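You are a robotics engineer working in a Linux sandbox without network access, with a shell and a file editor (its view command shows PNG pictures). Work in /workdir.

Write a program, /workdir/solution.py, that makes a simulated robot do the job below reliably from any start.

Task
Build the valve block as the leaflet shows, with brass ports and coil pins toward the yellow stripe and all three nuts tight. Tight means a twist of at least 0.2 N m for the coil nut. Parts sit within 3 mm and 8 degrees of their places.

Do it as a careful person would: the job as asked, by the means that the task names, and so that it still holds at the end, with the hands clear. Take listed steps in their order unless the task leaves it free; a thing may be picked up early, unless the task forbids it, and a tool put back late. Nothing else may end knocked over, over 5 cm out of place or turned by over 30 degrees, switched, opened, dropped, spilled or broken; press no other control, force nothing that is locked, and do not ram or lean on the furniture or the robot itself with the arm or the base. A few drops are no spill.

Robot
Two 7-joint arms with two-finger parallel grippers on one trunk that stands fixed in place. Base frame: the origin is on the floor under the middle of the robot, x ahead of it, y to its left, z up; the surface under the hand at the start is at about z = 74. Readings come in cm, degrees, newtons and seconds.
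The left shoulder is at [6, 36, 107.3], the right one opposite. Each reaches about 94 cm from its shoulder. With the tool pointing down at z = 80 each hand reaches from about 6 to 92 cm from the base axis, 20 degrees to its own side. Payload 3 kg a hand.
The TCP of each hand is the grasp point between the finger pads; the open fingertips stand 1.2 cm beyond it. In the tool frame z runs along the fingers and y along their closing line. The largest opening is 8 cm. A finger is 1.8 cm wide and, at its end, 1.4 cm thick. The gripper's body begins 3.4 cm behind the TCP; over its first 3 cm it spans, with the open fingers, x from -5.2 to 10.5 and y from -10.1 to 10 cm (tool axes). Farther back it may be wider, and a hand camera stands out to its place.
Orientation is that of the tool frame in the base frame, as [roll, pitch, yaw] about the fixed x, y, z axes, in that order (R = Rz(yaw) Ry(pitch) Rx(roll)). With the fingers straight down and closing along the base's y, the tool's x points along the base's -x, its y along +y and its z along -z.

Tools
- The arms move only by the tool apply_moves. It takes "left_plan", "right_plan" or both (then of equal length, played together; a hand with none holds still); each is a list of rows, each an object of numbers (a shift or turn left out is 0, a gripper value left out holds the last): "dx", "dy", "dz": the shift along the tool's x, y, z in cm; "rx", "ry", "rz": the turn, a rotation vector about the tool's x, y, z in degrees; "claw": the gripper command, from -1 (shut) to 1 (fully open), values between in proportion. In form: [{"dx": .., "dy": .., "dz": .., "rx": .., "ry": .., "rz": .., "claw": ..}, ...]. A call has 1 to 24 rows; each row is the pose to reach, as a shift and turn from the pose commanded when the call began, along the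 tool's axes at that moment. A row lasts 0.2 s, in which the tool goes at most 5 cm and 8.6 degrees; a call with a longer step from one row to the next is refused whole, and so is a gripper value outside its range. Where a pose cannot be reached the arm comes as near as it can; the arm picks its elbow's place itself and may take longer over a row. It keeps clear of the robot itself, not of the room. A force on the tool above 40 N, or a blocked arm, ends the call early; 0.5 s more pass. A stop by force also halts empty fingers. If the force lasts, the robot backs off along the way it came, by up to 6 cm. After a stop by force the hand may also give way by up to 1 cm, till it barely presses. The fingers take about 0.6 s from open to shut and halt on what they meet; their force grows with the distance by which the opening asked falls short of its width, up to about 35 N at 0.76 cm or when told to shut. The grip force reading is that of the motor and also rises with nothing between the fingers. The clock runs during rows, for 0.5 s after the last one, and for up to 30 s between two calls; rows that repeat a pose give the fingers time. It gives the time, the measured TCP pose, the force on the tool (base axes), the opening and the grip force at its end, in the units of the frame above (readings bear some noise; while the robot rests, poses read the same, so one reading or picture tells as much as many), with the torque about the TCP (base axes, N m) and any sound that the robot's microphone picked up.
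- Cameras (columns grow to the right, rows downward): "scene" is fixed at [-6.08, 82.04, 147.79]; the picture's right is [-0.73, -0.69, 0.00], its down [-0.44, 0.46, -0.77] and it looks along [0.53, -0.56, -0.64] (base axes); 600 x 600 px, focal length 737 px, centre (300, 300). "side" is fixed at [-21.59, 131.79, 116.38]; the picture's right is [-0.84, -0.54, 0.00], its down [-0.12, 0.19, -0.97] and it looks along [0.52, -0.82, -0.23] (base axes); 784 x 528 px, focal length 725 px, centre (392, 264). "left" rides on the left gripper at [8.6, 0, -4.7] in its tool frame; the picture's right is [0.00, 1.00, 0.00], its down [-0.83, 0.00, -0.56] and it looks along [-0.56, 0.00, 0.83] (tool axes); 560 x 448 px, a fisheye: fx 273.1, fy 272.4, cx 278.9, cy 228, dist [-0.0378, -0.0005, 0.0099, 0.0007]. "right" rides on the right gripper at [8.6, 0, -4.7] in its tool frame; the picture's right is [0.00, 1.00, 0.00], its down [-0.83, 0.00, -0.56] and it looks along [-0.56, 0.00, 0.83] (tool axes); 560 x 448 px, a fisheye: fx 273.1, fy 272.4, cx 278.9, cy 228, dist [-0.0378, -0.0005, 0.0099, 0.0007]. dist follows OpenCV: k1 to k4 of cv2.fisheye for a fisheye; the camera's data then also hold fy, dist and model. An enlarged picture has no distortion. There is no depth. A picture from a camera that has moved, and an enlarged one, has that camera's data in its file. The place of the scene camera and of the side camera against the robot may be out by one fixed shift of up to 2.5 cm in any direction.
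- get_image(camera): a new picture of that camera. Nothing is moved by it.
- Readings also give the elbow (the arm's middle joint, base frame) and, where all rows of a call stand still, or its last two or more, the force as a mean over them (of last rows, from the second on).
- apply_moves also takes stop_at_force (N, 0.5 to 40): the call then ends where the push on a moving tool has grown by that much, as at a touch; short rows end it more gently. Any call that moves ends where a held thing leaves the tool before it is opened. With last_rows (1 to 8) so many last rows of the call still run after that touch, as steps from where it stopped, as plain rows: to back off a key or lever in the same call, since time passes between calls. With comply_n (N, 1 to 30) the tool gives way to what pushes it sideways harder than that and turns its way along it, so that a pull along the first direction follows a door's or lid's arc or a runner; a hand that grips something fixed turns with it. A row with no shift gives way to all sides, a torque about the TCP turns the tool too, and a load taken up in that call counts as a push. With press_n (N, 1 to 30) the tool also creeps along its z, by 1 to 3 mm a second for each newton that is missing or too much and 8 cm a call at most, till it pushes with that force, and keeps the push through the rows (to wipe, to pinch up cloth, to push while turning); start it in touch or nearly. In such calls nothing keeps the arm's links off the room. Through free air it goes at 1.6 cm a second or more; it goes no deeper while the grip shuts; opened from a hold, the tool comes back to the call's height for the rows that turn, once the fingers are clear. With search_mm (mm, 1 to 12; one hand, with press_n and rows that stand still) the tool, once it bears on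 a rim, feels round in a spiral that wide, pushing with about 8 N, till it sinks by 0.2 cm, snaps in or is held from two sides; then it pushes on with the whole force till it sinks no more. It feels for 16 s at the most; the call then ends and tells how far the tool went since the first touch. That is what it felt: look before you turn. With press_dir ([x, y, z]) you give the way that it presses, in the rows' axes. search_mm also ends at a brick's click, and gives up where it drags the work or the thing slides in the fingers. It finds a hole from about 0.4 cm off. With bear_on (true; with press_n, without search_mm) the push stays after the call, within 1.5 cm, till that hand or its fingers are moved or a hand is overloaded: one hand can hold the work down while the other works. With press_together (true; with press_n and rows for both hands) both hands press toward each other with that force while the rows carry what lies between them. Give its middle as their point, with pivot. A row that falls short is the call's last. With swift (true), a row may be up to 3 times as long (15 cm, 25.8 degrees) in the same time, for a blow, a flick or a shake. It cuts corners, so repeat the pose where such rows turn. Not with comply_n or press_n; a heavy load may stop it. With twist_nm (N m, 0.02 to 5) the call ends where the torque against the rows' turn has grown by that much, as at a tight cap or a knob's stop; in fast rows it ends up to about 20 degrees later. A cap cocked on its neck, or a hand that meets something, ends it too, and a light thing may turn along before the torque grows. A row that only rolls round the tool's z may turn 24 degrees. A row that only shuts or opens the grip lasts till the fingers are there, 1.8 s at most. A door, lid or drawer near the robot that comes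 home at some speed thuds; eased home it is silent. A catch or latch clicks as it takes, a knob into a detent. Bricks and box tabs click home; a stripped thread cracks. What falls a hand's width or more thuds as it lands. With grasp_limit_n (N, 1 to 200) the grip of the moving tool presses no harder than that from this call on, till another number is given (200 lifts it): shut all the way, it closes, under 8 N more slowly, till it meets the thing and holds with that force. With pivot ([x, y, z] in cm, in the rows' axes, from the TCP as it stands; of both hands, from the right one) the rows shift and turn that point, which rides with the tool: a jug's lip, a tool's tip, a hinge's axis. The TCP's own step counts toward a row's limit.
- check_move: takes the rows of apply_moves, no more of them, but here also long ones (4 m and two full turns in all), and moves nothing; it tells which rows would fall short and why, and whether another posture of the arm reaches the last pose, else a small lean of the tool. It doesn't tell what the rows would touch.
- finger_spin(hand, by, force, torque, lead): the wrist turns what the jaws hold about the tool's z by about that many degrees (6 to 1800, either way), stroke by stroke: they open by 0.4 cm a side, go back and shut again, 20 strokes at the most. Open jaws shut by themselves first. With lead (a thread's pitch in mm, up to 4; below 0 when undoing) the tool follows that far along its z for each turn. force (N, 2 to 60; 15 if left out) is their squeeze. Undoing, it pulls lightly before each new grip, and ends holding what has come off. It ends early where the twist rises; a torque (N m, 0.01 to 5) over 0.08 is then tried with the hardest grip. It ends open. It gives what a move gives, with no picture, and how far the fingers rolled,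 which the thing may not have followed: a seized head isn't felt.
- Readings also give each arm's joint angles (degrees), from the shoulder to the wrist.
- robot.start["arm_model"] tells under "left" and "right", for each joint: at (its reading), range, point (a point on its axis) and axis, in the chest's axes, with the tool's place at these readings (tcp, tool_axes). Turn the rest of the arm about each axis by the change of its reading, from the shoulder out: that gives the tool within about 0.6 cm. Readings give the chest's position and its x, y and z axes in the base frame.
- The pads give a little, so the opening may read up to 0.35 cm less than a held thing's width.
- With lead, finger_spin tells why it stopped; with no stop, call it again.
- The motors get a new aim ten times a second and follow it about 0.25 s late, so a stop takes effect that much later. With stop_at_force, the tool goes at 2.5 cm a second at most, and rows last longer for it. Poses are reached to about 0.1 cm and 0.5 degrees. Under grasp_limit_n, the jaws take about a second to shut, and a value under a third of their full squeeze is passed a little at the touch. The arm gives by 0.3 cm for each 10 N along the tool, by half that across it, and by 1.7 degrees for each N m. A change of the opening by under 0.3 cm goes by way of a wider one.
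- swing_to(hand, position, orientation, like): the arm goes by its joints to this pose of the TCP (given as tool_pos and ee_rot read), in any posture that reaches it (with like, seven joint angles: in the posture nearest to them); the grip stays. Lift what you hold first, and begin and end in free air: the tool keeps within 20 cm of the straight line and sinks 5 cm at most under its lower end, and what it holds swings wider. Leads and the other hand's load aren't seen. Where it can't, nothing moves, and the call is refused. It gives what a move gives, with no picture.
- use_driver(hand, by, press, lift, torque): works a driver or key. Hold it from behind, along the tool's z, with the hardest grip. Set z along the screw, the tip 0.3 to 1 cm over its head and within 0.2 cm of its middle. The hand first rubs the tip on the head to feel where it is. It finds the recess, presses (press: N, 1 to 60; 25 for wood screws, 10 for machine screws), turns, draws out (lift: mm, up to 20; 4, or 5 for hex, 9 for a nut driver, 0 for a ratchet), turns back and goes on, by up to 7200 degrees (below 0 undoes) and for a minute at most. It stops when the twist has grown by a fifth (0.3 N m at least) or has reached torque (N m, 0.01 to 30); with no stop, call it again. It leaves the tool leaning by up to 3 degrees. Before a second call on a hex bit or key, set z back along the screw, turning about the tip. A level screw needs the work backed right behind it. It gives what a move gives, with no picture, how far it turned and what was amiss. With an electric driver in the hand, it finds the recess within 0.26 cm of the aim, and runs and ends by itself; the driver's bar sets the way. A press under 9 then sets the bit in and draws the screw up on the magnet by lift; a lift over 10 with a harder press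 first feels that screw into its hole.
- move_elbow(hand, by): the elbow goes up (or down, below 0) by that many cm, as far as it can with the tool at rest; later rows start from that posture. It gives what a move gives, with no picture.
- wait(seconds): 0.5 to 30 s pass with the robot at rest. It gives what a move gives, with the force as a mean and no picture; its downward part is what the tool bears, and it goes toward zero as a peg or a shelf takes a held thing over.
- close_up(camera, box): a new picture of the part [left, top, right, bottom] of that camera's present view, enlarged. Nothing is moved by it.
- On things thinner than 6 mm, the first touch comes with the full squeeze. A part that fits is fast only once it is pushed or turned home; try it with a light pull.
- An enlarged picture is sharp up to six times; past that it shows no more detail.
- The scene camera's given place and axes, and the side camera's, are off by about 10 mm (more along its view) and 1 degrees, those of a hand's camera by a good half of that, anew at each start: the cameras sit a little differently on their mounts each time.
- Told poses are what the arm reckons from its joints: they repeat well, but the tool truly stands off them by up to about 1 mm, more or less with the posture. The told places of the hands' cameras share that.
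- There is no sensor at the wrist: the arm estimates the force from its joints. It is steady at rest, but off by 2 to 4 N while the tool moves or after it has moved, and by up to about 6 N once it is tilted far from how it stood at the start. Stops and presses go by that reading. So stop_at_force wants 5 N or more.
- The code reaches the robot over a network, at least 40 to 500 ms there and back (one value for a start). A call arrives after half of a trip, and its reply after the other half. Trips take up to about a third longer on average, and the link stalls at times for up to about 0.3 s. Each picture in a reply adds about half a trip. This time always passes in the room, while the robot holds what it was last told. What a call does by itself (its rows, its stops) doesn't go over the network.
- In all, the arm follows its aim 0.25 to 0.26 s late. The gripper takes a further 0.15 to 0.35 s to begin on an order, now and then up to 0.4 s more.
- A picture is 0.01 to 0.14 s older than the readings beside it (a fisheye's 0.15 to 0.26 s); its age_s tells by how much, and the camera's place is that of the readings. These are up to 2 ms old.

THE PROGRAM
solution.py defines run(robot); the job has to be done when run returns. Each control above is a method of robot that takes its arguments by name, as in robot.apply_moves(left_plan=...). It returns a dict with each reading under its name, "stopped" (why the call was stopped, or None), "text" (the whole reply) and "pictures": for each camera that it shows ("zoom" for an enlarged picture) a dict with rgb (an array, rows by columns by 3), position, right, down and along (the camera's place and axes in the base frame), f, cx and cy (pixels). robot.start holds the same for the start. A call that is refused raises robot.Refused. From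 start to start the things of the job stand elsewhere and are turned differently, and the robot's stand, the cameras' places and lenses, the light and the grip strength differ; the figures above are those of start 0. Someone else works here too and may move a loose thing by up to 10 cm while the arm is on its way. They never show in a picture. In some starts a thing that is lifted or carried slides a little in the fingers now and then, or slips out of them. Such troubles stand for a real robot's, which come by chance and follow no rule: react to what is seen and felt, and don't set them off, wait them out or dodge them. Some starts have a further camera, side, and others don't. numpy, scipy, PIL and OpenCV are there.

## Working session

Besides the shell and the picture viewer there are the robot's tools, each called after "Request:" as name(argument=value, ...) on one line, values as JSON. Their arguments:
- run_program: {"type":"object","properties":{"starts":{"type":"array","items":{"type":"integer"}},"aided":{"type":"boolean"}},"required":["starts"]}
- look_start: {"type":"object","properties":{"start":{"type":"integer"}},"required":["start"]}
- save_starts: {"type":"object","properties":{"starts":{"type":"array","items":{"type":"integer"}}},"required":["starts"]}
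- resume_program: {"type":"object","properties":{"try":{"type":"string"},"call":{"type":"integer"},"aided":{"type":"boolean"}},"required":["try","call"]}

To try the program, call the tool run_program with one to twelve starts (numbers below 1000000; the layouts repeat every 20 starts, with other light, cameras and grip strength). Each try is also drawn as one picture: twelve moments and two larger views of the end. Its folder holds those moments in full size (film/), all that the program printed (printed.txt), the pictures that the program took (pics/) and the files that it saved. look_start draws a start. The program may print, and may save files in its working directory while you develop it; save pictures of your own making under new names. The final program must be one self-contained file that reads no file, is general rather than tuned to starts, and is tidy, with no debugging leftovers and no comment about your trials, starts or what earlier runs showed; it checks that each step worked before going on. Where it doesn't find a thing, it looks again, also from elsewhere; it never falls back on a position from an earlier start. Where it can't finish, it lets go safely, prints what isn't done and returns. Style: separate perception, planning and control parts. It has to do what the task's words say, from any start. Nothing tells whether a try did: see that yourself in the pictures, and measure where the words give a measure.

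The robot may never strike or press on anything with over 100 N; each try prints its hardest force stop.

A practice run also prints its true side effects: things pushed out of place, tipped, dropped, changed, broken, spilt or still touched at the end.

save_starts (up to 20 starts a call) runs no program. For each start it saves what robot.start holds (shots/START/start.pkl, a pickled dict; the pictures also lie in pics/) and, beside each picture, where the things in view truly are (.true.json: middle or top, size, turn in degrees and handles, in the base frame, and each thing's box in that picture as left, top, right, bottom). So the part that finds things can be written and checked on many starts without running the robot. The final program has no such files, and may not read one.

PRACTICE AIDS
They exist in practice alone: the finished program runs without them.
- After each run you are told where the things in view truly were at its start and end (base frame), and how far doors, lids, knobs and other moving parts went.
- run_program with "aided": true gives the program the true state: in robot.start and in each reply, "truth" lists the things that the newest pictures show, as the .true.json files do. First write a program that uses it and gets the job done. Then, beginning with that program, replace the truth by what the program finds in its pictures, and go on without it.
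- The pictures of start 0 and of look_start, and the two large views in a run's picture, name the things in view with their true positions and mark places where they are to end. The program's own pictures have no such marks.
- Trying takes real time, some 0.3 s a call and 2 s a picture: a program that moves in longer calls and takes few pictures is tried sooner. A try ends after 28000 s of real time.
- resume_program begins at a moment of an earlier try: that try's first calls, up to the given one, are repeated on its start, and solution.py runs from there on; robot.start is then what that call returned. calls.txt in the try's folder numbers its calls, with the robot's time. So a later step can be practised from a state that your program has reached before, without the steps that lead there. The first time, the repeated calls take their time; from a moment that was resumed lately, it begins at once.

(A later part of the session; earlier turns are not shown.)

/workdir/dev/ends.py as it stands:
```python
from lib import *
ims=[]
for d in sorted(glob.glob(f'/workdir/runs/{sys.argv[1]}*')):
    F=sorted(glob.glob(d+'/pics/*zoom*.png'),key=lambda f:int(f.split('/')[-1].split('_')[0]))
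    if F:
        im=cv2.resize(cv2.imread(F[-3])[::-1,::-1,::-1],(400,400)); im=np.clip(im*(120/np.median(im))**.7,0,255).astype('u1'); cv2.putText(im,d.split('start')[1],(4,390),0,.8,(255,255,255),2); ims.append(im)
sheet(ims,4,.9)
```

Request:
run_program(starts=[5011,5012,5013,5014,5015,5016,5017,5018,5019,5020])

```text
start 5011: the program ran to its end; ended at 1493 s after 672 calls; force stops 0; side effects: none; picture: runs/056_start5011/film.png
truly, at the start (base frame, cm): valve manifold middle [47.8, 1.1, 78.5], turned -96.0 degrees; seal plate middle [44.8, 41.9, 75.6], turned -91.0 degrees; valve body middle [51.9, 32.3, 75.2], turned -16.0 degrees; solenoid coil middle [30.2, 8.1, 75.4], turned 136.0 degrees; seal plate middle [44.7, 35.7, 75.6], turned -91.0 degrees; valve body middle [45.6, 51.1, 75.2], turned 93.0 degrees; solenoid coil middle [57.2, 8.3, 75.4], turned -50.0 degrees; seal plate middle [44.6, 29.5, 75.6], turned -91.0 degrees; valve body middle [59.9, 38.0, 75.2], turned -22.0 degrees; solenoid coil middle [38.1, -6.0, 75.4], turned -122.0 degrees; coil nut middle [38.7, 5.4, 74.7], turned -58.0 degrees; coil nut middle [39.7, -18.9, 74.7], turned 165.0 degrees; coil nut middle [63.3, -17.5, 74.7], turned -73.0 degrees; seal rest middle [44.7, 35.7, 74.7], turned -91.0 degrees; leaflet middle [78.2, 23.1, 87.3], turned -80.0 degrees
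truly, at the end (base frame, cm): valve manifold middle [48.1, 1.0, 78.5], turned -101.0 degrees; seal plate middle [47.2, -3.8, 77.0], turned -101.0 degrees; valve body middle [48.9, 7.0, 78.4], turned -100.0 degrees; solenoid coil middle [49.6, 6.9, 80.8], turned -100.0 degrees; seal plate middle [49.2, 6.9, 77.0], turned -100.0 degrees; valve body middle [47.8, 1.6, 78.4], turned -101.0 degrees; solenoid coil middle [48.6, 1.4, 80.8], turned -100.0 degrees; seal plate middle [48.2, 1.6, 77.0], turned -100.0 degrees; valve body middle [46.8, -3.7, 78.4], turned -101.0 degrees; solenoid coil middle [47.5, -3.9, 80.8], turned -102.0 degrees; coil nut middle [48.2, -4.0, 82.9], turned 144.0 degrees; coil nut middle [49.2, 1.4, 82.9], turned 21.0 degrees; coil nut middle [50.2, 6.8, 82.9], turned 137.0 degrees; blue plug middle [34.0, 64.5, 74.7], turned -90.0 degrees; blue plug middle [34.0, 70.5, 74.7], turned -90.0 degrees; blue air hose middle [46.0, 67.5, 74.3]
Station 1: the blue body is not where it was.
Station 2: the left arm stopped: stopped in row 11 (left hand): the held thing left the tool; the commanded pose is now the measured one.
Station 3: the left arm stopped: stopped in row 9 (left hand): the held thing left the tool; the commanded pose is now the measured one.

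start 5012: the program ran to its end; ended at 1132 s after 558 calls; force stops 0; side effects: none; picture: runs/056_start5012/film.png
truly, at the start (base frame, cm): valve manifold middle [53.7, 0.3, 78.5], turned 26.0 degrees; seal plate middle [47.0, 37.1, 75.6], turned -56.0 degrees; valve body middle [40.3, 19.2, 75.2], turned 90.0 degrees; solenoid coil middle [44.6, -29.9, 75.4], turned 82.0 degrees; seal plate middle [50.4, 31.9, 75.6], turned -56.0 degrees; valve body middle [51.1, 15.6, 75.2], turned 165.0 degrees; solenoid coil middle [63.1, -16.6, 75.4], turned 170.0 degrees; seal plate middle [53.9, 26.8, 75.6], turned -56.0 degrees; valve body middle [33.5, 35.2, 75.2], turned 121.0 degrees; solenoid coil middle [56.7, -11.1, 75.4], turned 171.0 degrees; coil nut middle [36.8, -7.6, 74.7], turned 57.0 degrees; coil nut middle [47.1, -15.9, 74.7], turned -110.0 degrees; coil nut middle [34.3, -37.3, 74.7], turned -120.0 degrees; seal rest middle [50.4, 31.9, 74.7], turned -56.0 degrees
truly, at the end (base frame, cm): valve manifold middle [53.5, 0.0, 78.5], turned 19.0 degrees; seal plate middle [52.9, -0.2, 77.0], turned 19.0 degrees; valve body middle [47.9, -2.4, 78.4], turned 17.0 degrees; solenoid coil middle [47.6, -1.6, 80.8], turned 19.0 degrees; seal plate middle [47.7, -2.0, 77.0], turned 19.0 degrees; valve body middle [53.0, -0.7, 78.4], turned 18.0 degrees; solenoid coil middle [52.8, 0.1, 80.8], turned 18.0 degrees; seal plate middle [58.1, 1.6, 77.0], turned 19.0 degrees; valve body middle [58.3, 1.2, 78.4], turned 19.0 degrees; solenoid coil middle [58.0, 1.9, 80.8], turned 17.0 degrees; coil nut middle [52.6, 0.7, 82.9], turned 41.0 degrees; coil nut middle [47.4, -1.1, 82.9], turned -143.0 degrees; coil nut middle [57.8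, 2.5, 82.9], turned -113.0 degrees; blue plug middle [39.0, 59.5, 74.7], turned -90.0 degrees; blue plug middle [39.0, 65.5, 74.7], turned -90.0 degrees; green plug middle [39.0, 71.5, 74.7], turned -90.0 degrees

start 5013: the program ran to its end; ended at 1288 s after 570 calls; force stops 0; side effects: none; picture: runs/056_start5013/film.png
truly, at the start (base frame, cm): valve manifold middle [62.0, 8.5, 78.5], turned 93.0 degrees; seal plate middle [53.5, 47.7, 75.6], turned -85.0 degrees; valve body middle [69.2, 24.5, 75.2], turned -59.0 degrees; solenoid coil middle [77.8, 2.5, 75.4], turned -111.0 degrees; seal plate middle [54.1, 41.6, 75.6], turned -85.0 degrees; valve body middle [77.8, 35.8, 75.2], turned -109.0 degrees; solenoid coil middle [56.2, -21.6, 75.4], turned -16.0 degrees; seal plate middle [54.7, 35.4, 75.6], turned -85.0 degrees; valve body middle [79.3, 12.9, 75.2], turned 85.0 degrees; solenoid coil middle [50.1, 6.5, 75.4], turned -2.0 degrees; coil nut middle [68.5, 33.0, 74.7], turned -145.0 degrees; coil nut middle [78.8, -15.3, 74.7], turned 18.0 degrees; coil nut middle [71.3, -1.9, 74.7], turned 171.0 degrees; seal rest middle [54.1, 41.6, 74.7], turned -85.0 degrees
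truly, at the end (base frame, cm): valve manifold middle [62.4, 8.3, 78.5], turned 91.0 degrees; seal plate middle [62.3, 13.2, 77.0], turned 91.0 degrees; valve body middle [62.9, 2.2, 78.4], turned 90.0 degrees; solenoid coil middle [62.0, 7.7, 80.8], turned 94.0 degrees; seal plate middle [62.4, 7.7, 77.0], turned 91.0 degrees; valve body middle [62.8, 7.7, 78.4], turned 91.0 degrees; solenoid coil middle [62.1, 2.2, 80.8], turned 89.0 degrees; seal plate middle [62.5, 2.2, 77.0], turned 90.0 degrees; valve body middle [62.7, 13.2, 78.4], turned 91.0 degrees; solenoid coil middle [61.9, 13.2, 80.8], turned 90.0 degrees; coil nut middle [61.5, 2.2, 82.9], turned -100.0 degrees; coil nut middle [61.4, 7.7, 82.9], turned 63.0 degrees; coil nut middle [61.3, 13.2, 82.9], turned -142.0 degrees; blue plug middle [54.1, 69.5, 74.7], turned -90.0 degrees; blue plug middle [54.1, 75.5, 74.7], turned -90.0 degrees; green plug middle [54.1, 81.5, 74.7], turned -90.0 degrees

start 5014: the program ran to its end; ended at 1622 s after 665 calls; force stops 0; side effects: none; picture: runs/056_start5014/film.png
truly, at the start (base frame, cm): valve manifold middle [55.3, 20.2, 78.5], turned 166.0 degrees; seal plate middle [43.7, 44.4, 75.6], turned -108.0 degrees; valve body middle [56.2, 55.5, 75.2], turned 79.0 degrees; solenoid coil middle [63.2, -31.4, 75.4], turned -24.0 degrees; seal plate middle [41.7, 38.5, 75.6], turned -108.0 degrees; valve body middle [62.2, 39.8, 75.2], turned -20.0 degrees; solenoid coil middle [72.9, 2.6, 75.4], turned 21.0 degrees; seal plate middle [39.8, 32.6, 75.6], turned -108.0 degrees; valve body middle [40.1, 22.2, 75.2], turned -155.0 degrees; solenoid coil middle [58.8, 3.5, 75.4], turned 23.0 degrees; coil nut middle [42.4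, 5.8, 74.7], turned 35.0 degrees; coil nut middle [47.0, -28.2, 74.7], turned 45.0 degrees; coil nut middle [45.9, -19.1, 74.7], turned 22.0 degrees; leaflet middle [88.7, 4.7, 87.3], turned -90.0 degrees
truly, at the end (base frame, cm): valve manifold middle [55.3, 20.2, 78.5], turned 165.0 degrees; seal plate middle [55.9, 20.1, 77.0], turned 165.0 degrees; valve body middle [61.3, 19.0, 78.4], turned 165.0 degrees; solenoid coil middle [61.1, 18.3, 80.8], turned 164.0 degrees; seal plate middle [61.2, 18.7, 77.0], turned 165.0 degrees; valve body middle [56.0, 20.5, 78.4], turned 165.0 degrees; solenoid coil middle [50.5, 21.1, 80.8], turned 165.0 degrees; seal plate middle [50.6, 21.4, 77.0], turned 165.0 degrees; valve body middle [50.6, 21.9, 78.4], turned 165.0 degrees; solenoid coil middle [55.8, 19.7, 80.8], turned 164.0 degrees; coil nut middle [50.3, 20.5, 82.9], turned 162.0 degrees; coil nut middle [55.6, 19.1, 82.9], turned -103.0 degrees; coil nut middle [60.9, 17.7, 82.9], turned 149.0 degrees; blue plug middle [44.0, 69.5, 74.7], turned -90.0 degrees; blue plug middle [44.0, 75.5, 74.7], turned -90.0 degrees; green plug middle [44.0, 81.5, 74.7], turned -90.0 degrees
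Station 2: the left arm stopped: stopped in row 7 (left hand): the held thing left the tool; the commanded pose is now the measured one.
Station 1: the right arm stopped: stopped in row 16 (right hand): the held thing left the tool; the commanded pose is now the measured one.

start 5015: the program ran to its end; ended at 1364 s after 578 calls; force stops 0; side effects: none; picture: runs/056_start5015/film.png
truly, at the start (base frame, cm): valve manifold middle [50.2, 12.7, 78.5], turned 147.0 degrees; seal plate middle [37.7, 43.7, 75.6], turned -100.0 degrees; valve body middle [31.2, 56.9, 75.2], turned -28.0 degrees; solenoid coil middle [61.6, -24.3, 75.4], turned -171.0 degrees; seal plate middle [36.6, 37.6, 75.6], turned -100.0 degrees; valve body middle [52.2, 52.7, 75.2], turned 60.0 degrees; solenoid coil middle [36.6, -5.4, 75.4], turned 73.0 degrees; seal plate middle [35.5, 31.5, 75.6], turned -100.0 degrees; valve body middle [54.6, 42.2, 75.2], turned 88.0 degrees; solenoid coil middle [57.6, -14.7, 75.4], turned -48.0 degrees; coil nut middle [37.0, -13.3, 74.7], turned 53.0 degrees; coil nut middle [35.2, 13.4, 74.7], turned -170.0 degrees; coil nut middle [60.6, -3.3, 74.7], turned 89.0 degrees; leaflet middle [76.3, 14.0, 87.3], turned -85.0 degrees; seal rest middle [36.6, 37.6, 74.7], turned -100.0 degrees
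truly, at the end (base frame, cm): valve manifold middle [50.3, 12.9, 78.5], turned 144.0 degrees; seal plate middle [46.3, 15.7, 77.0], turned 145.0 degrees; valve body middle [55.5, 9.6, 78.4], turned 143.0 degrees; solenoid coil middle [55.0, 9.0, 80.8], turned 143.0 degrees; seal plate middle [50.8, 12.5, 77.0], turned 143.0 degrees; valve body middle [51.0, 12.8, 78.4], turned 143.0 degrees; solenoid coil middle [46.1, 15.4, 80.8], turned 143.0 degrees; seal plate middle [55.2, 9.2, 77.0], turned 144.0 degrees; valve body middle [46.6, 16.0, 78.4], turned 144.0 degrees; solenoid coil middle [50.6, 12.2, 80.8], turned 142.0 degrees; coil nut middle [54.6, 8.5, 82.9], turned 146.0 degrees; coil nut middle [50.2, 11.7, 82.9], turned -75.0 degrees; coil nut middle [45.7, 15.0, 82.9], turned -166.0 degrees; blue plug middle [34.1, 69.5, 74.7], turned -90.0 degrees; blue plug middle [34.1, 75.5, 74.7], turned -90.0 degrees; blue air hose middle [46.0, 72.5, 74.3]

start 5016: the program ran to its end; ended at 1455 s after 614 calls; force stops 0; side effects: none; picture: runs/056_start5016/film.png
truly, at the start (base frame, cm): valve manifold middle [45.6, 9.4, 78.5], turned -57.0 degrees; seal plate middle [48.0, 35.9, 75.6], turned -109.0 degrees; valve body middle [39.3, 49.1, 75.2], turned -169.0 degrees; solenoid coil middle [44.5, -8.5, 75.4], turned -29.0 degrees; seal plate middle [46.0, 30.0, 75.6], turned -109.0 degrees; valve body middle [71.3, 31.4, 75.2], turned -19.0 degrees; solenoid coil middle [60.4, 7.1, 75.4], turned -141.0 degrees; seal plate middle [43.9, 24.2, 75.6], turned -109.0 degrees; valve body middle [64.2, 54.7, 75.2], turned 135.0 degrees; solenoid coil middle [57.6, -6.9, 75.4], turned -155.0 degrees; coil nut middle [69.5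, -11.8, 74.7], turned -34.0 degrees; coil nut middle [70.8, -2.6, 74.7], turned -64.0 degrees; coil nut middle [70.7, -23.8, 74.7], turned -135.0 degrees; seal rest middle [46.0, 30.0, 74.7], turned -109.0 degrees
truly, at the end (base frame, cm): valve manifold middle [45.7, 9.2, 78.5], turned -59.0 degrees; seal plate middle [42.5, 14.4, 77.0], turned -59.0 degrees; valve body middle [42.2, 14.2, 78.4], turned -59.0 degrees; solenoid coil middle [42.9, 14.6, 80.8], turned -60.0 degrees; seal plate middle [45.4, 9.8, 77.0], turned -59.0 degrees; valve body middle [45.1, 9.6, 78.4], turned -60.0 degrees; solenoid coil middle [48.5, 5.3, 80.8], turned -60.0 degrees; seal plate middle [48.3, 5.1, 77.0], turned -60.0 degrees; valve body middle [47.9, 4.8, 78.4], turned -60.0 degrees; solenoid coil middle [45.7, 10.0, 80.8], turned -60.0 degrees; coil nut middle [46.2, 10.3, 82.9], turned -141.0 degrees; coil nut middle [49.1, 5.6, 82.9], turned -177.0 degrees; coil nut middle [43.4, 15.0, 82.9], turned 125.0 degrees; blue plug middle [44.0, 69.5, 74.7], turned -90.0 degrees; blue plug middle [44.0, 75.5, 74.7], turned -90.0 degrees; green plug middle [44.0, 81.5, 74.7], turned -90.0 degrees
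Station 2: the left arm stopped: stopped in row 11 (left hand): the held thing left the tool; the commanded pose is now the measured one.

start 5017: the program ran to its end; ended at 1226 s after 569 calls; force stops 0; side effects: none; picture: runs/056_start5017/film.png
truly, at the start (base frame, cm): valve manifold middle [59.2, 16.1, 78.5], turned -91.0 degrees; seal plate middle [49.0, 49.0, 75.6], turned -86.0 degrees; valve body middle [82.1, 45.5, 75.2], turned -158.0 degrees; solenoid coil middle [46.7, -6.9, 75.4], turned -19.0 degrees; seal plate middle [49.4, 42.8, 75.6], turned -86.0 degrees; valve body middle [67.6, 24.3, 75.2], turned 13.0 degrees; solenoid coil middle [49.8, -15.3, 75.4], turned 5.0 degrees; seal plate middle [49.9, 36.6, 75.6], turned -86.0 degrees; valve body middle [71.1, 7.3, 75.2], turned -33.0 degrees; solenoid coil middle [50.4, 14.9, 75.4], turned 162.0 degrees; coil nut middle [50.6, 24.7, 74.7], turned -86.0 degrees; coil nut middle [43.5, 14.4, 74.7], turned 140.0 degrees; coil nut middle [58.2, -5.4, 74.7], turned 81.0 degrees; seal rest middle [49.4, 42.8, 74.7], turned -86.0 degrees; leaflet middle [89.8, 15.8, 87.3], turned -84.0 degrees
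truly, at the end (base frame, cm): valve manifold middle [59.0, 16.2, 78.5], turned -94.0 degrees; seal plate middle [58.7, 11.3, 77.0], turned -94.0 degrees; valve body middle [59.1, 22.3, 78.4], turned -95.0 degrees; solenoid coil middle [59.4, 16.8, 80.8], turned -96.0 degrees; seal plate middle [59.1, 16.8, 77.0], turned -95.0 degrees; valve body middle [58.7, 16.8, 78.4], turned -95.0 degrees; solenoid coil middle [59.9, 22.2, 80.8], turned -95.0 degrees; seal plate middle [59.5, 22.2, 77.0], turned -95.0 degrees; valve body middle [58.3, 11.4, 78.4], turned -95.0 degrees; solenoid coil middle [59.1, 11.4, 80.8], turned -97.0 degrees; coil nut middle [59.7, 11.2, 82.9], turned 131.0 degrees; coil nut middle [60.5, 22.2, 82.9], turned -4.0 degrees; coil nut middle [60.1, 16.7, 82.9], turned -52.0 degrees; blue plug middle [44.0, 69.5, 74.7], turned -90.0 degrees; blue plug middle [44.0, 75.5, 74.7], turned -90.0 degrees; green plug middle [44.0, 81.5, 74.7], turned -90.0 degrees

start 5018: the program ran to its end; ended at 1181 s after 576 calls; force stops 0; side effects: none; picture: runs/056_start5018/film.png
truly, at the start (base frame, cm): valve manifold middle [51.2, 4.3, 78.5], turned 16.0 degrees; seal plate middle [34.6, 41.1, 75.6], turned -68.0 degrees; valve body middle [29.5, 16.0, 75.2], turned -25.0 degrees; solenoid coil middle [47.4, -5.6, 75.4], turned 119.0 degrees; seal plate middle [36.9, 35.4, 75.6], turned -68.0 degrees; valve body middle [49.5, 28.2, 75.2], turned 141.0 degrees; solenoid coil middle [49.3, -22.3, 75.4], turned -64.0 degrees; seal plate middle [39.3, 29.7, 75.6], turned -68.0 degrees; valve body middle [54.6, 42.8, 75.2], turned 172.0 degrees; solenoid coil middle [59.6, -23.9, 75.4], turned 178.0 degrees; coil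 nut middle [36.6, -18.7, 74.7], turned 164.0 degrees; coil nut middle [30.0, 0.3, 74.7], turned -164.0 degrees; coil nut middle [32.0, -12.3, 74.7], turned -47.0 degrees; leaflet middle [76.1, 14.7, 87.3], turned -95.0 degrees; seal rest middle [36.9, 35.4, 74.7], turned -68.0 degrees
truly, at the end (base frame, cm): valve manifold middle [50.9, 4.3, 78.5], turned 12.0 degrees; seal plate middle [55.7, 5.3, 77.0], turned 12.0 degrees; valve body middle [45.0, 2.7, 78.4], turned 11.0 degrees; solenoid coil middle [55.6, 5.7, 80.8], turned 11.0 degrees; seal plate middle [50.3, 4.2, 77.0], turned 11.0 degrees; valve body middle [50.3, 3.8, 78.4], turned 11.0 degrees; solenoid coil middle [44.9, 3.5, 80.8], turned 11.0 degrees; seal plate middle [44.9, 3.1, 77.0], turned 11.0 degrees; valve body middle [55.7, 4.9, 78.4], turned 11.0 degrees; solenoid coil middle [50.2, 4.6, 80.8], turned 11.0 degrees; coil nut middle [44.7, 4.1, 82.9], turned 134.0 degrees; coil nut middle [55.5, 6.3, 82.9], turned 161.0 degrees; coil nut middle [50.1, 5.2, 82.9], turned -79.0 degrees; blue plug middle [34.1, 59.5, 74.7], turned -90.0 degrees; blue plug middle [34.1, 65.5, 74.7], turned -90.0 degrees; blue air hose middle [46.0, 62.5, 74.3]

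start 5019: the program ran to its end; ended at 1117 s after 559 calls; force stops 0; side effects: none; picture: runs/056_start5019/film.png
truly, at the start (base frame, cm): valve manifold middle [50.0, 20.7, 78.5], turned 31.0 degrees; seal plate middle [44.6, 53.3, 75.6], turned -83.0 degrees; valve body middle [57.6, 38.6, 75.2], turned -154.0 degrees; solenoid coil middle [46.8, -18.3, 75.4], turned 28.0 degrees; seal plate middle [45.4, 47.1, 75.6], turned -83.0 degrees; valve body middle [60.2, 49.3, 75.2], turned -79.0 degrees; solenoid coil middle [49.0, 2.0, 75.4], turned -28.0 degrees; seal plate middle [46.1, 41.0, 75.6], turned -83.0 degrees; valve body middle [63.5, 2.0, 75.2], turned -43.0 degrees; solenoid coil middle [59.5, -14.4, 75.4], turned -105.0 degrees; coil nut middle [35.9, -5.3, 74.7], turned 179.0 degrees; coil nut middle [63.3, -26.0, 74.7], turned -150.0 degrees; coil nut middle [47.9, -11.3, 74.7], turned 32.0 degrees; seal rest middle [45.4, 47.1, 74.7], turned -83.0 degrees; leaflet middle [83.2, 19.9, 87.3], turned -91.0 degrees
truly, at the end (base frame, cm): valve manifold middle [49.8, 20.6, 78.5], turned 28.0 degrees; seal plate middle [54.1, 22.9, 77.0], turned 28.0 degrees; valve body middle [44.7, 17.4, 78.4], turned 27.0 degrees; solenoid coil middle [44.3, 18.1, 80.8], turned 27.0 degrees; seal plate middle [49.3, 20.4, 77.0], turned 28.0 degrees; valve body middle [49.4, 20.0, 78.4], turned 28.0 degrees; solenoid coil middle [54.0, 23.3, 80.8], turned 25.0 degrees; seal plate middle [44.4, 17.7, 77.0], turned 29.0 degrees; valve body middle [54.3, 22.5, 78.4], turned 28.0 degrees; solenoid coil middle [49.2, 20.7, 80.8], turned 29.0 degrees; coil nut middle [53.7, 23.8, 82.9], turned 144.0 degrees; coil nut middle [44.0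, 18.6, 82.9], turned -154.0 degrees; coil nut middle [48.8, 21.2, 82.9], turned 21.0 degrees; blue plug middle [39.0, 69.5, 74.7], turned -90.0 degrees; blue plug middle [39.0, 75.5, 74.7], turned -90.0 degrees; seal rest middle [45.4, 47.1, 74.7], turned -83.0 degrees

start 5020: the program ran to its end; ended at 1607 s after 850 calls; force stops 0; side effects: none; picture: runs/056_start5020/film.png
truly, at the start (base frame, cm): valve manifold middle [46.7, 7.9, 78.5], turned -176.0 degrees; seal plate middle [45.9, 47.8, 75.6], turned -105.0 degrees; valve body middle [54.1, 37.5, 75.2], turned 178.0 degrees; solenoid coil middle [55.1, 21.7, 75.4], turned -62.0 degrees; seal plate middle [44.3, 41.8, 75.6], turned -105.0 degrees; valve body middle [43.5, 62.4, 75.2], turned 20.0 degrees; solenoid coil middle [65.1, -7.8, 75.4], turned -173.0 degrees; seal plate middle [42.7, 35.8, 75.6], turned -105.0 degrees; valve body middle [33.9, 23.6, 75.2], turned 142.0 degrees; solenoid coil middle [37.9, -7.9, 75.4], turned -131.0 degrees; coil nut middle [50.7, -11.9, 74.7], turned -179.0 degrees; coil nut middle [60.3, -25.1, 74.7], turned -169.0 degrees; coil nut middle [59.5, -18.7, 74.7], turned -62.0 degrees; leaflet middle [75.5, 18.6, 87.3], turned -86.0 degrees; seal rest middle [44.3, 41.8, 74.7], turned -105.0 degrees
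truly, at the end (base frame, cm): valve manifold middle [46.8, 8.3, 78.5], turned -178.0 degrees; seal plate middle [41.9, 8.1, 77.0], turned -179.0 degrees; valve body middle [52.9, 8.9, 78.4], turned -179.0 degrees; solenoid coil middle [52.9, 8.1, 80.8], turned -179.0 degrees; seal plate middle [47.4, 8.3, 77.0], turned -179.0 degrees; valve body middle [47.4, 8.7, 78.4], turned -179.0 degrees; solenoid coil middle [41.9, 7.7, 80.8], turned -179.0 degrees; seal plate middle [52.9, 8.4, 77.0], turned -178.0 degrees; valve body middle [41.9, 8.5, 78.4], turned -179.0 degrees; solenoid coil middle [47.4, 7.9, 80.8], turned -180.0 degrees; coil nut middle [41.9, 7.1, 82.9], turned -48.0 degrees; coil nut middle [52.9, 7.5, 82.9], turned -25.0 degrees; coil nut middle [47.4, 7.3, 82.9], turned 63.0 degrees; blue plug middle [34.0, 69.5, 74.7], turned -90.0 degrees; blue plug middle [34.0, 75.5, 74.7], turned -90.0 degrees; blue air hose middle [46.0, 72.5, 74.3]
Station 2: the right arm stopped: stopped in row 2 (right hand): the held thing left the tool; the commanded pose is now the measured one.
Station 2: the left arm stopped: stopped in row 9 (left hand): the held thing left the tool; the commanded pose is now the measured one.
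Station 2: the left arm stopped: stopped in row 11 (left hand): the held thing left the tool; the commanded pose is now the measured one.
Station 2: the coil caught on its way down the post.
Station 1: the right arm stopped: stopped in row 11 (right hand): the arm was blocked; the commanded pose is now the measured one.
```

```bash
cd /workdir; cmp solution.py dev/final_v5.py && echo same; grep -n -B2 -A1 -i "block" runs/056_start5020/calls.txt | cut -c1-200 | head; cd dev; timeout 60 python3 ends.py 056
```

```text
same
```

View /tmp/m.png

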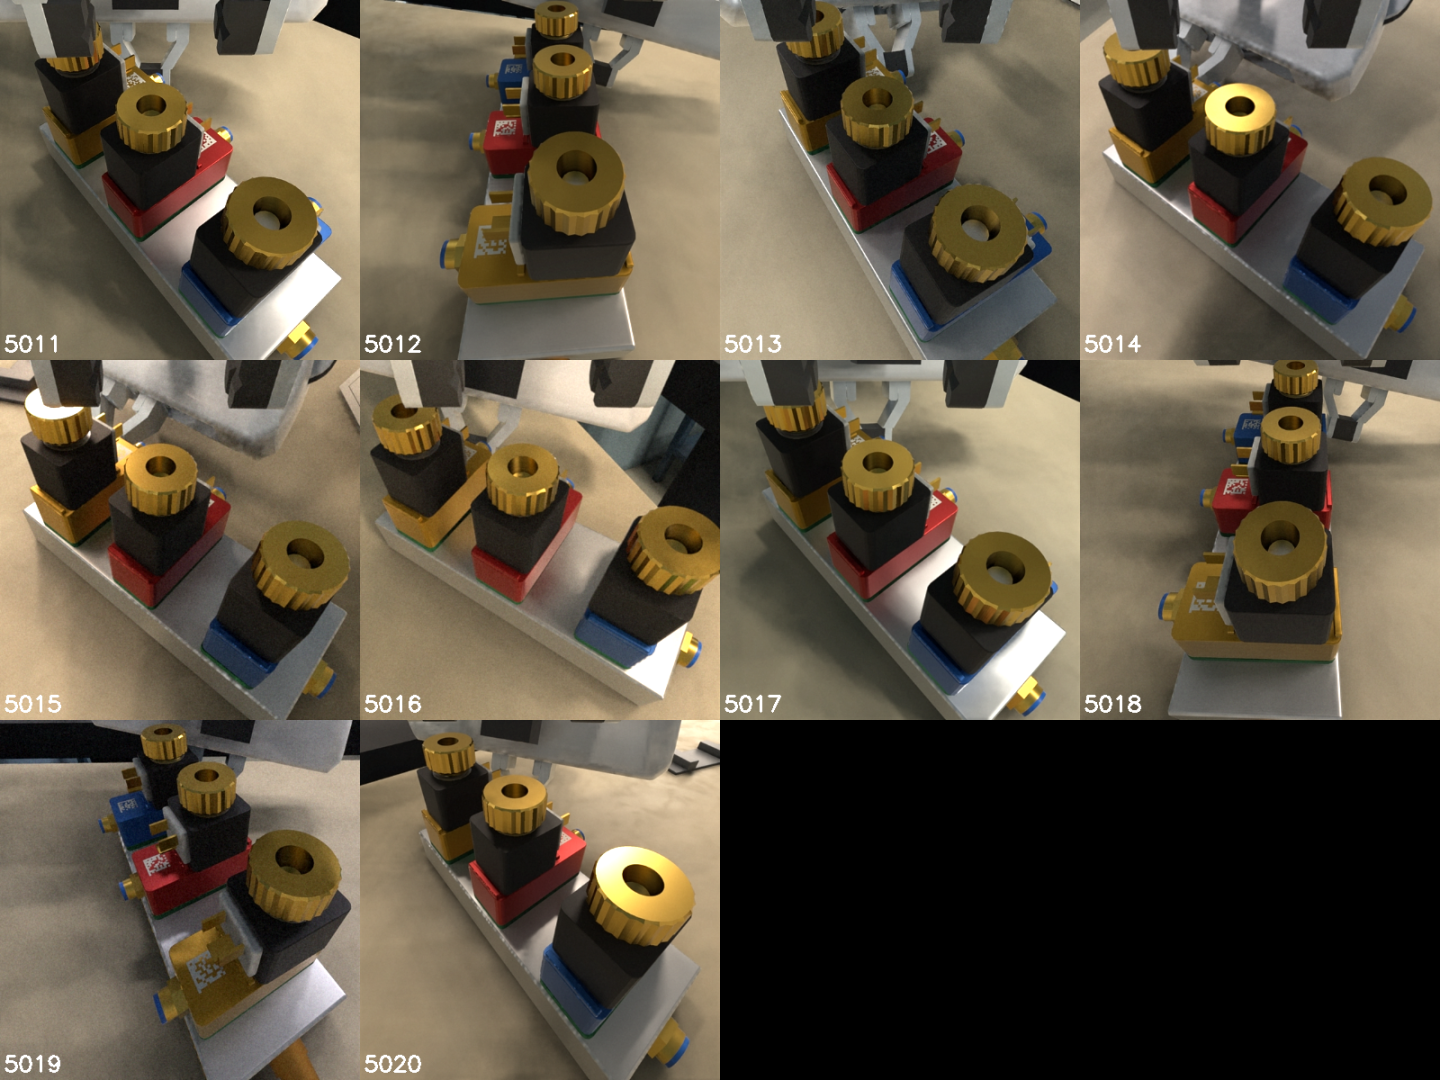

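View /workdir/runs/056_start5020/film.png

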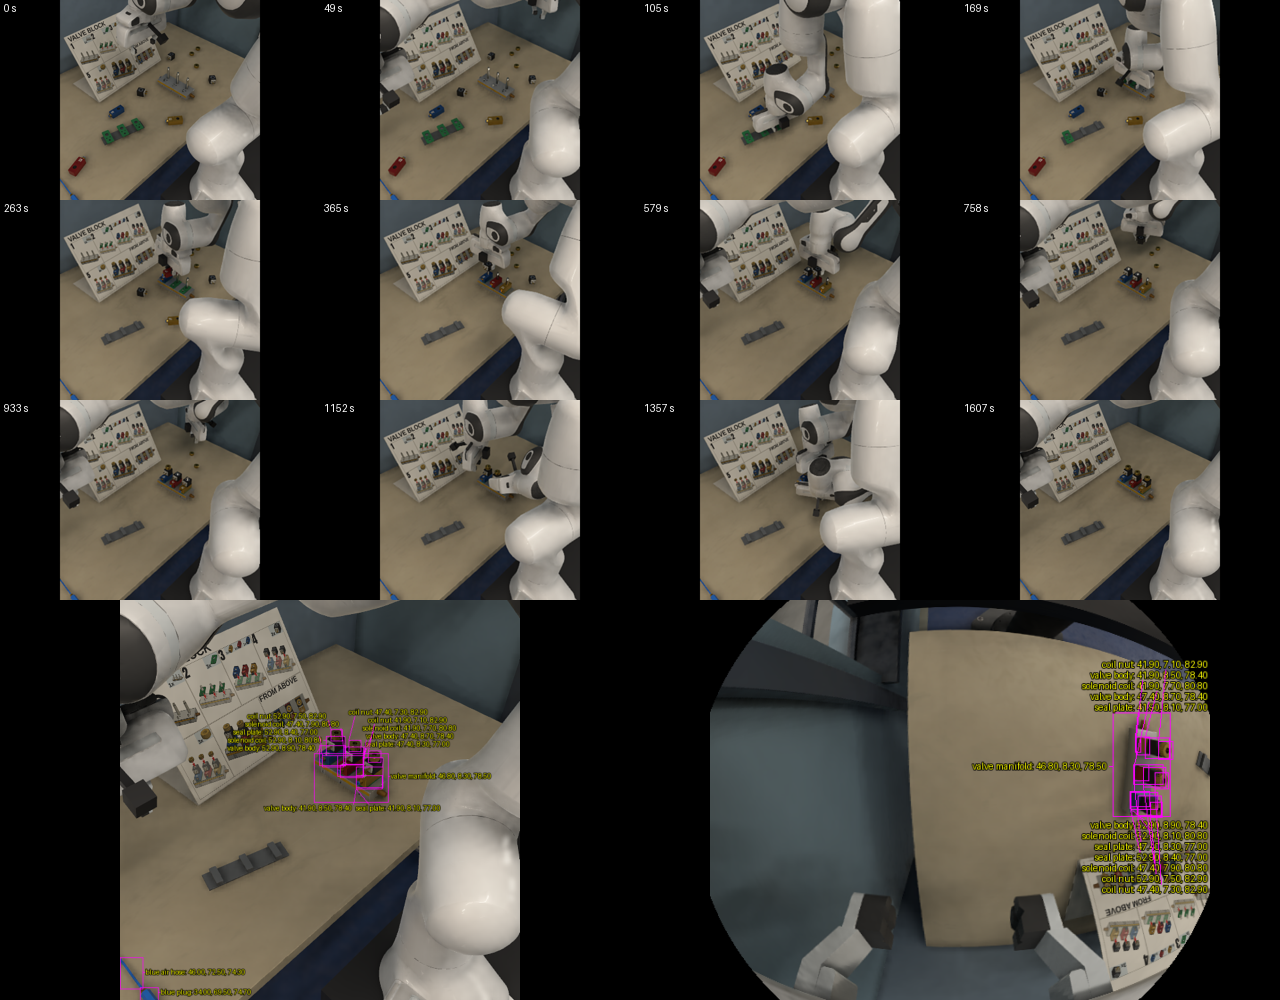

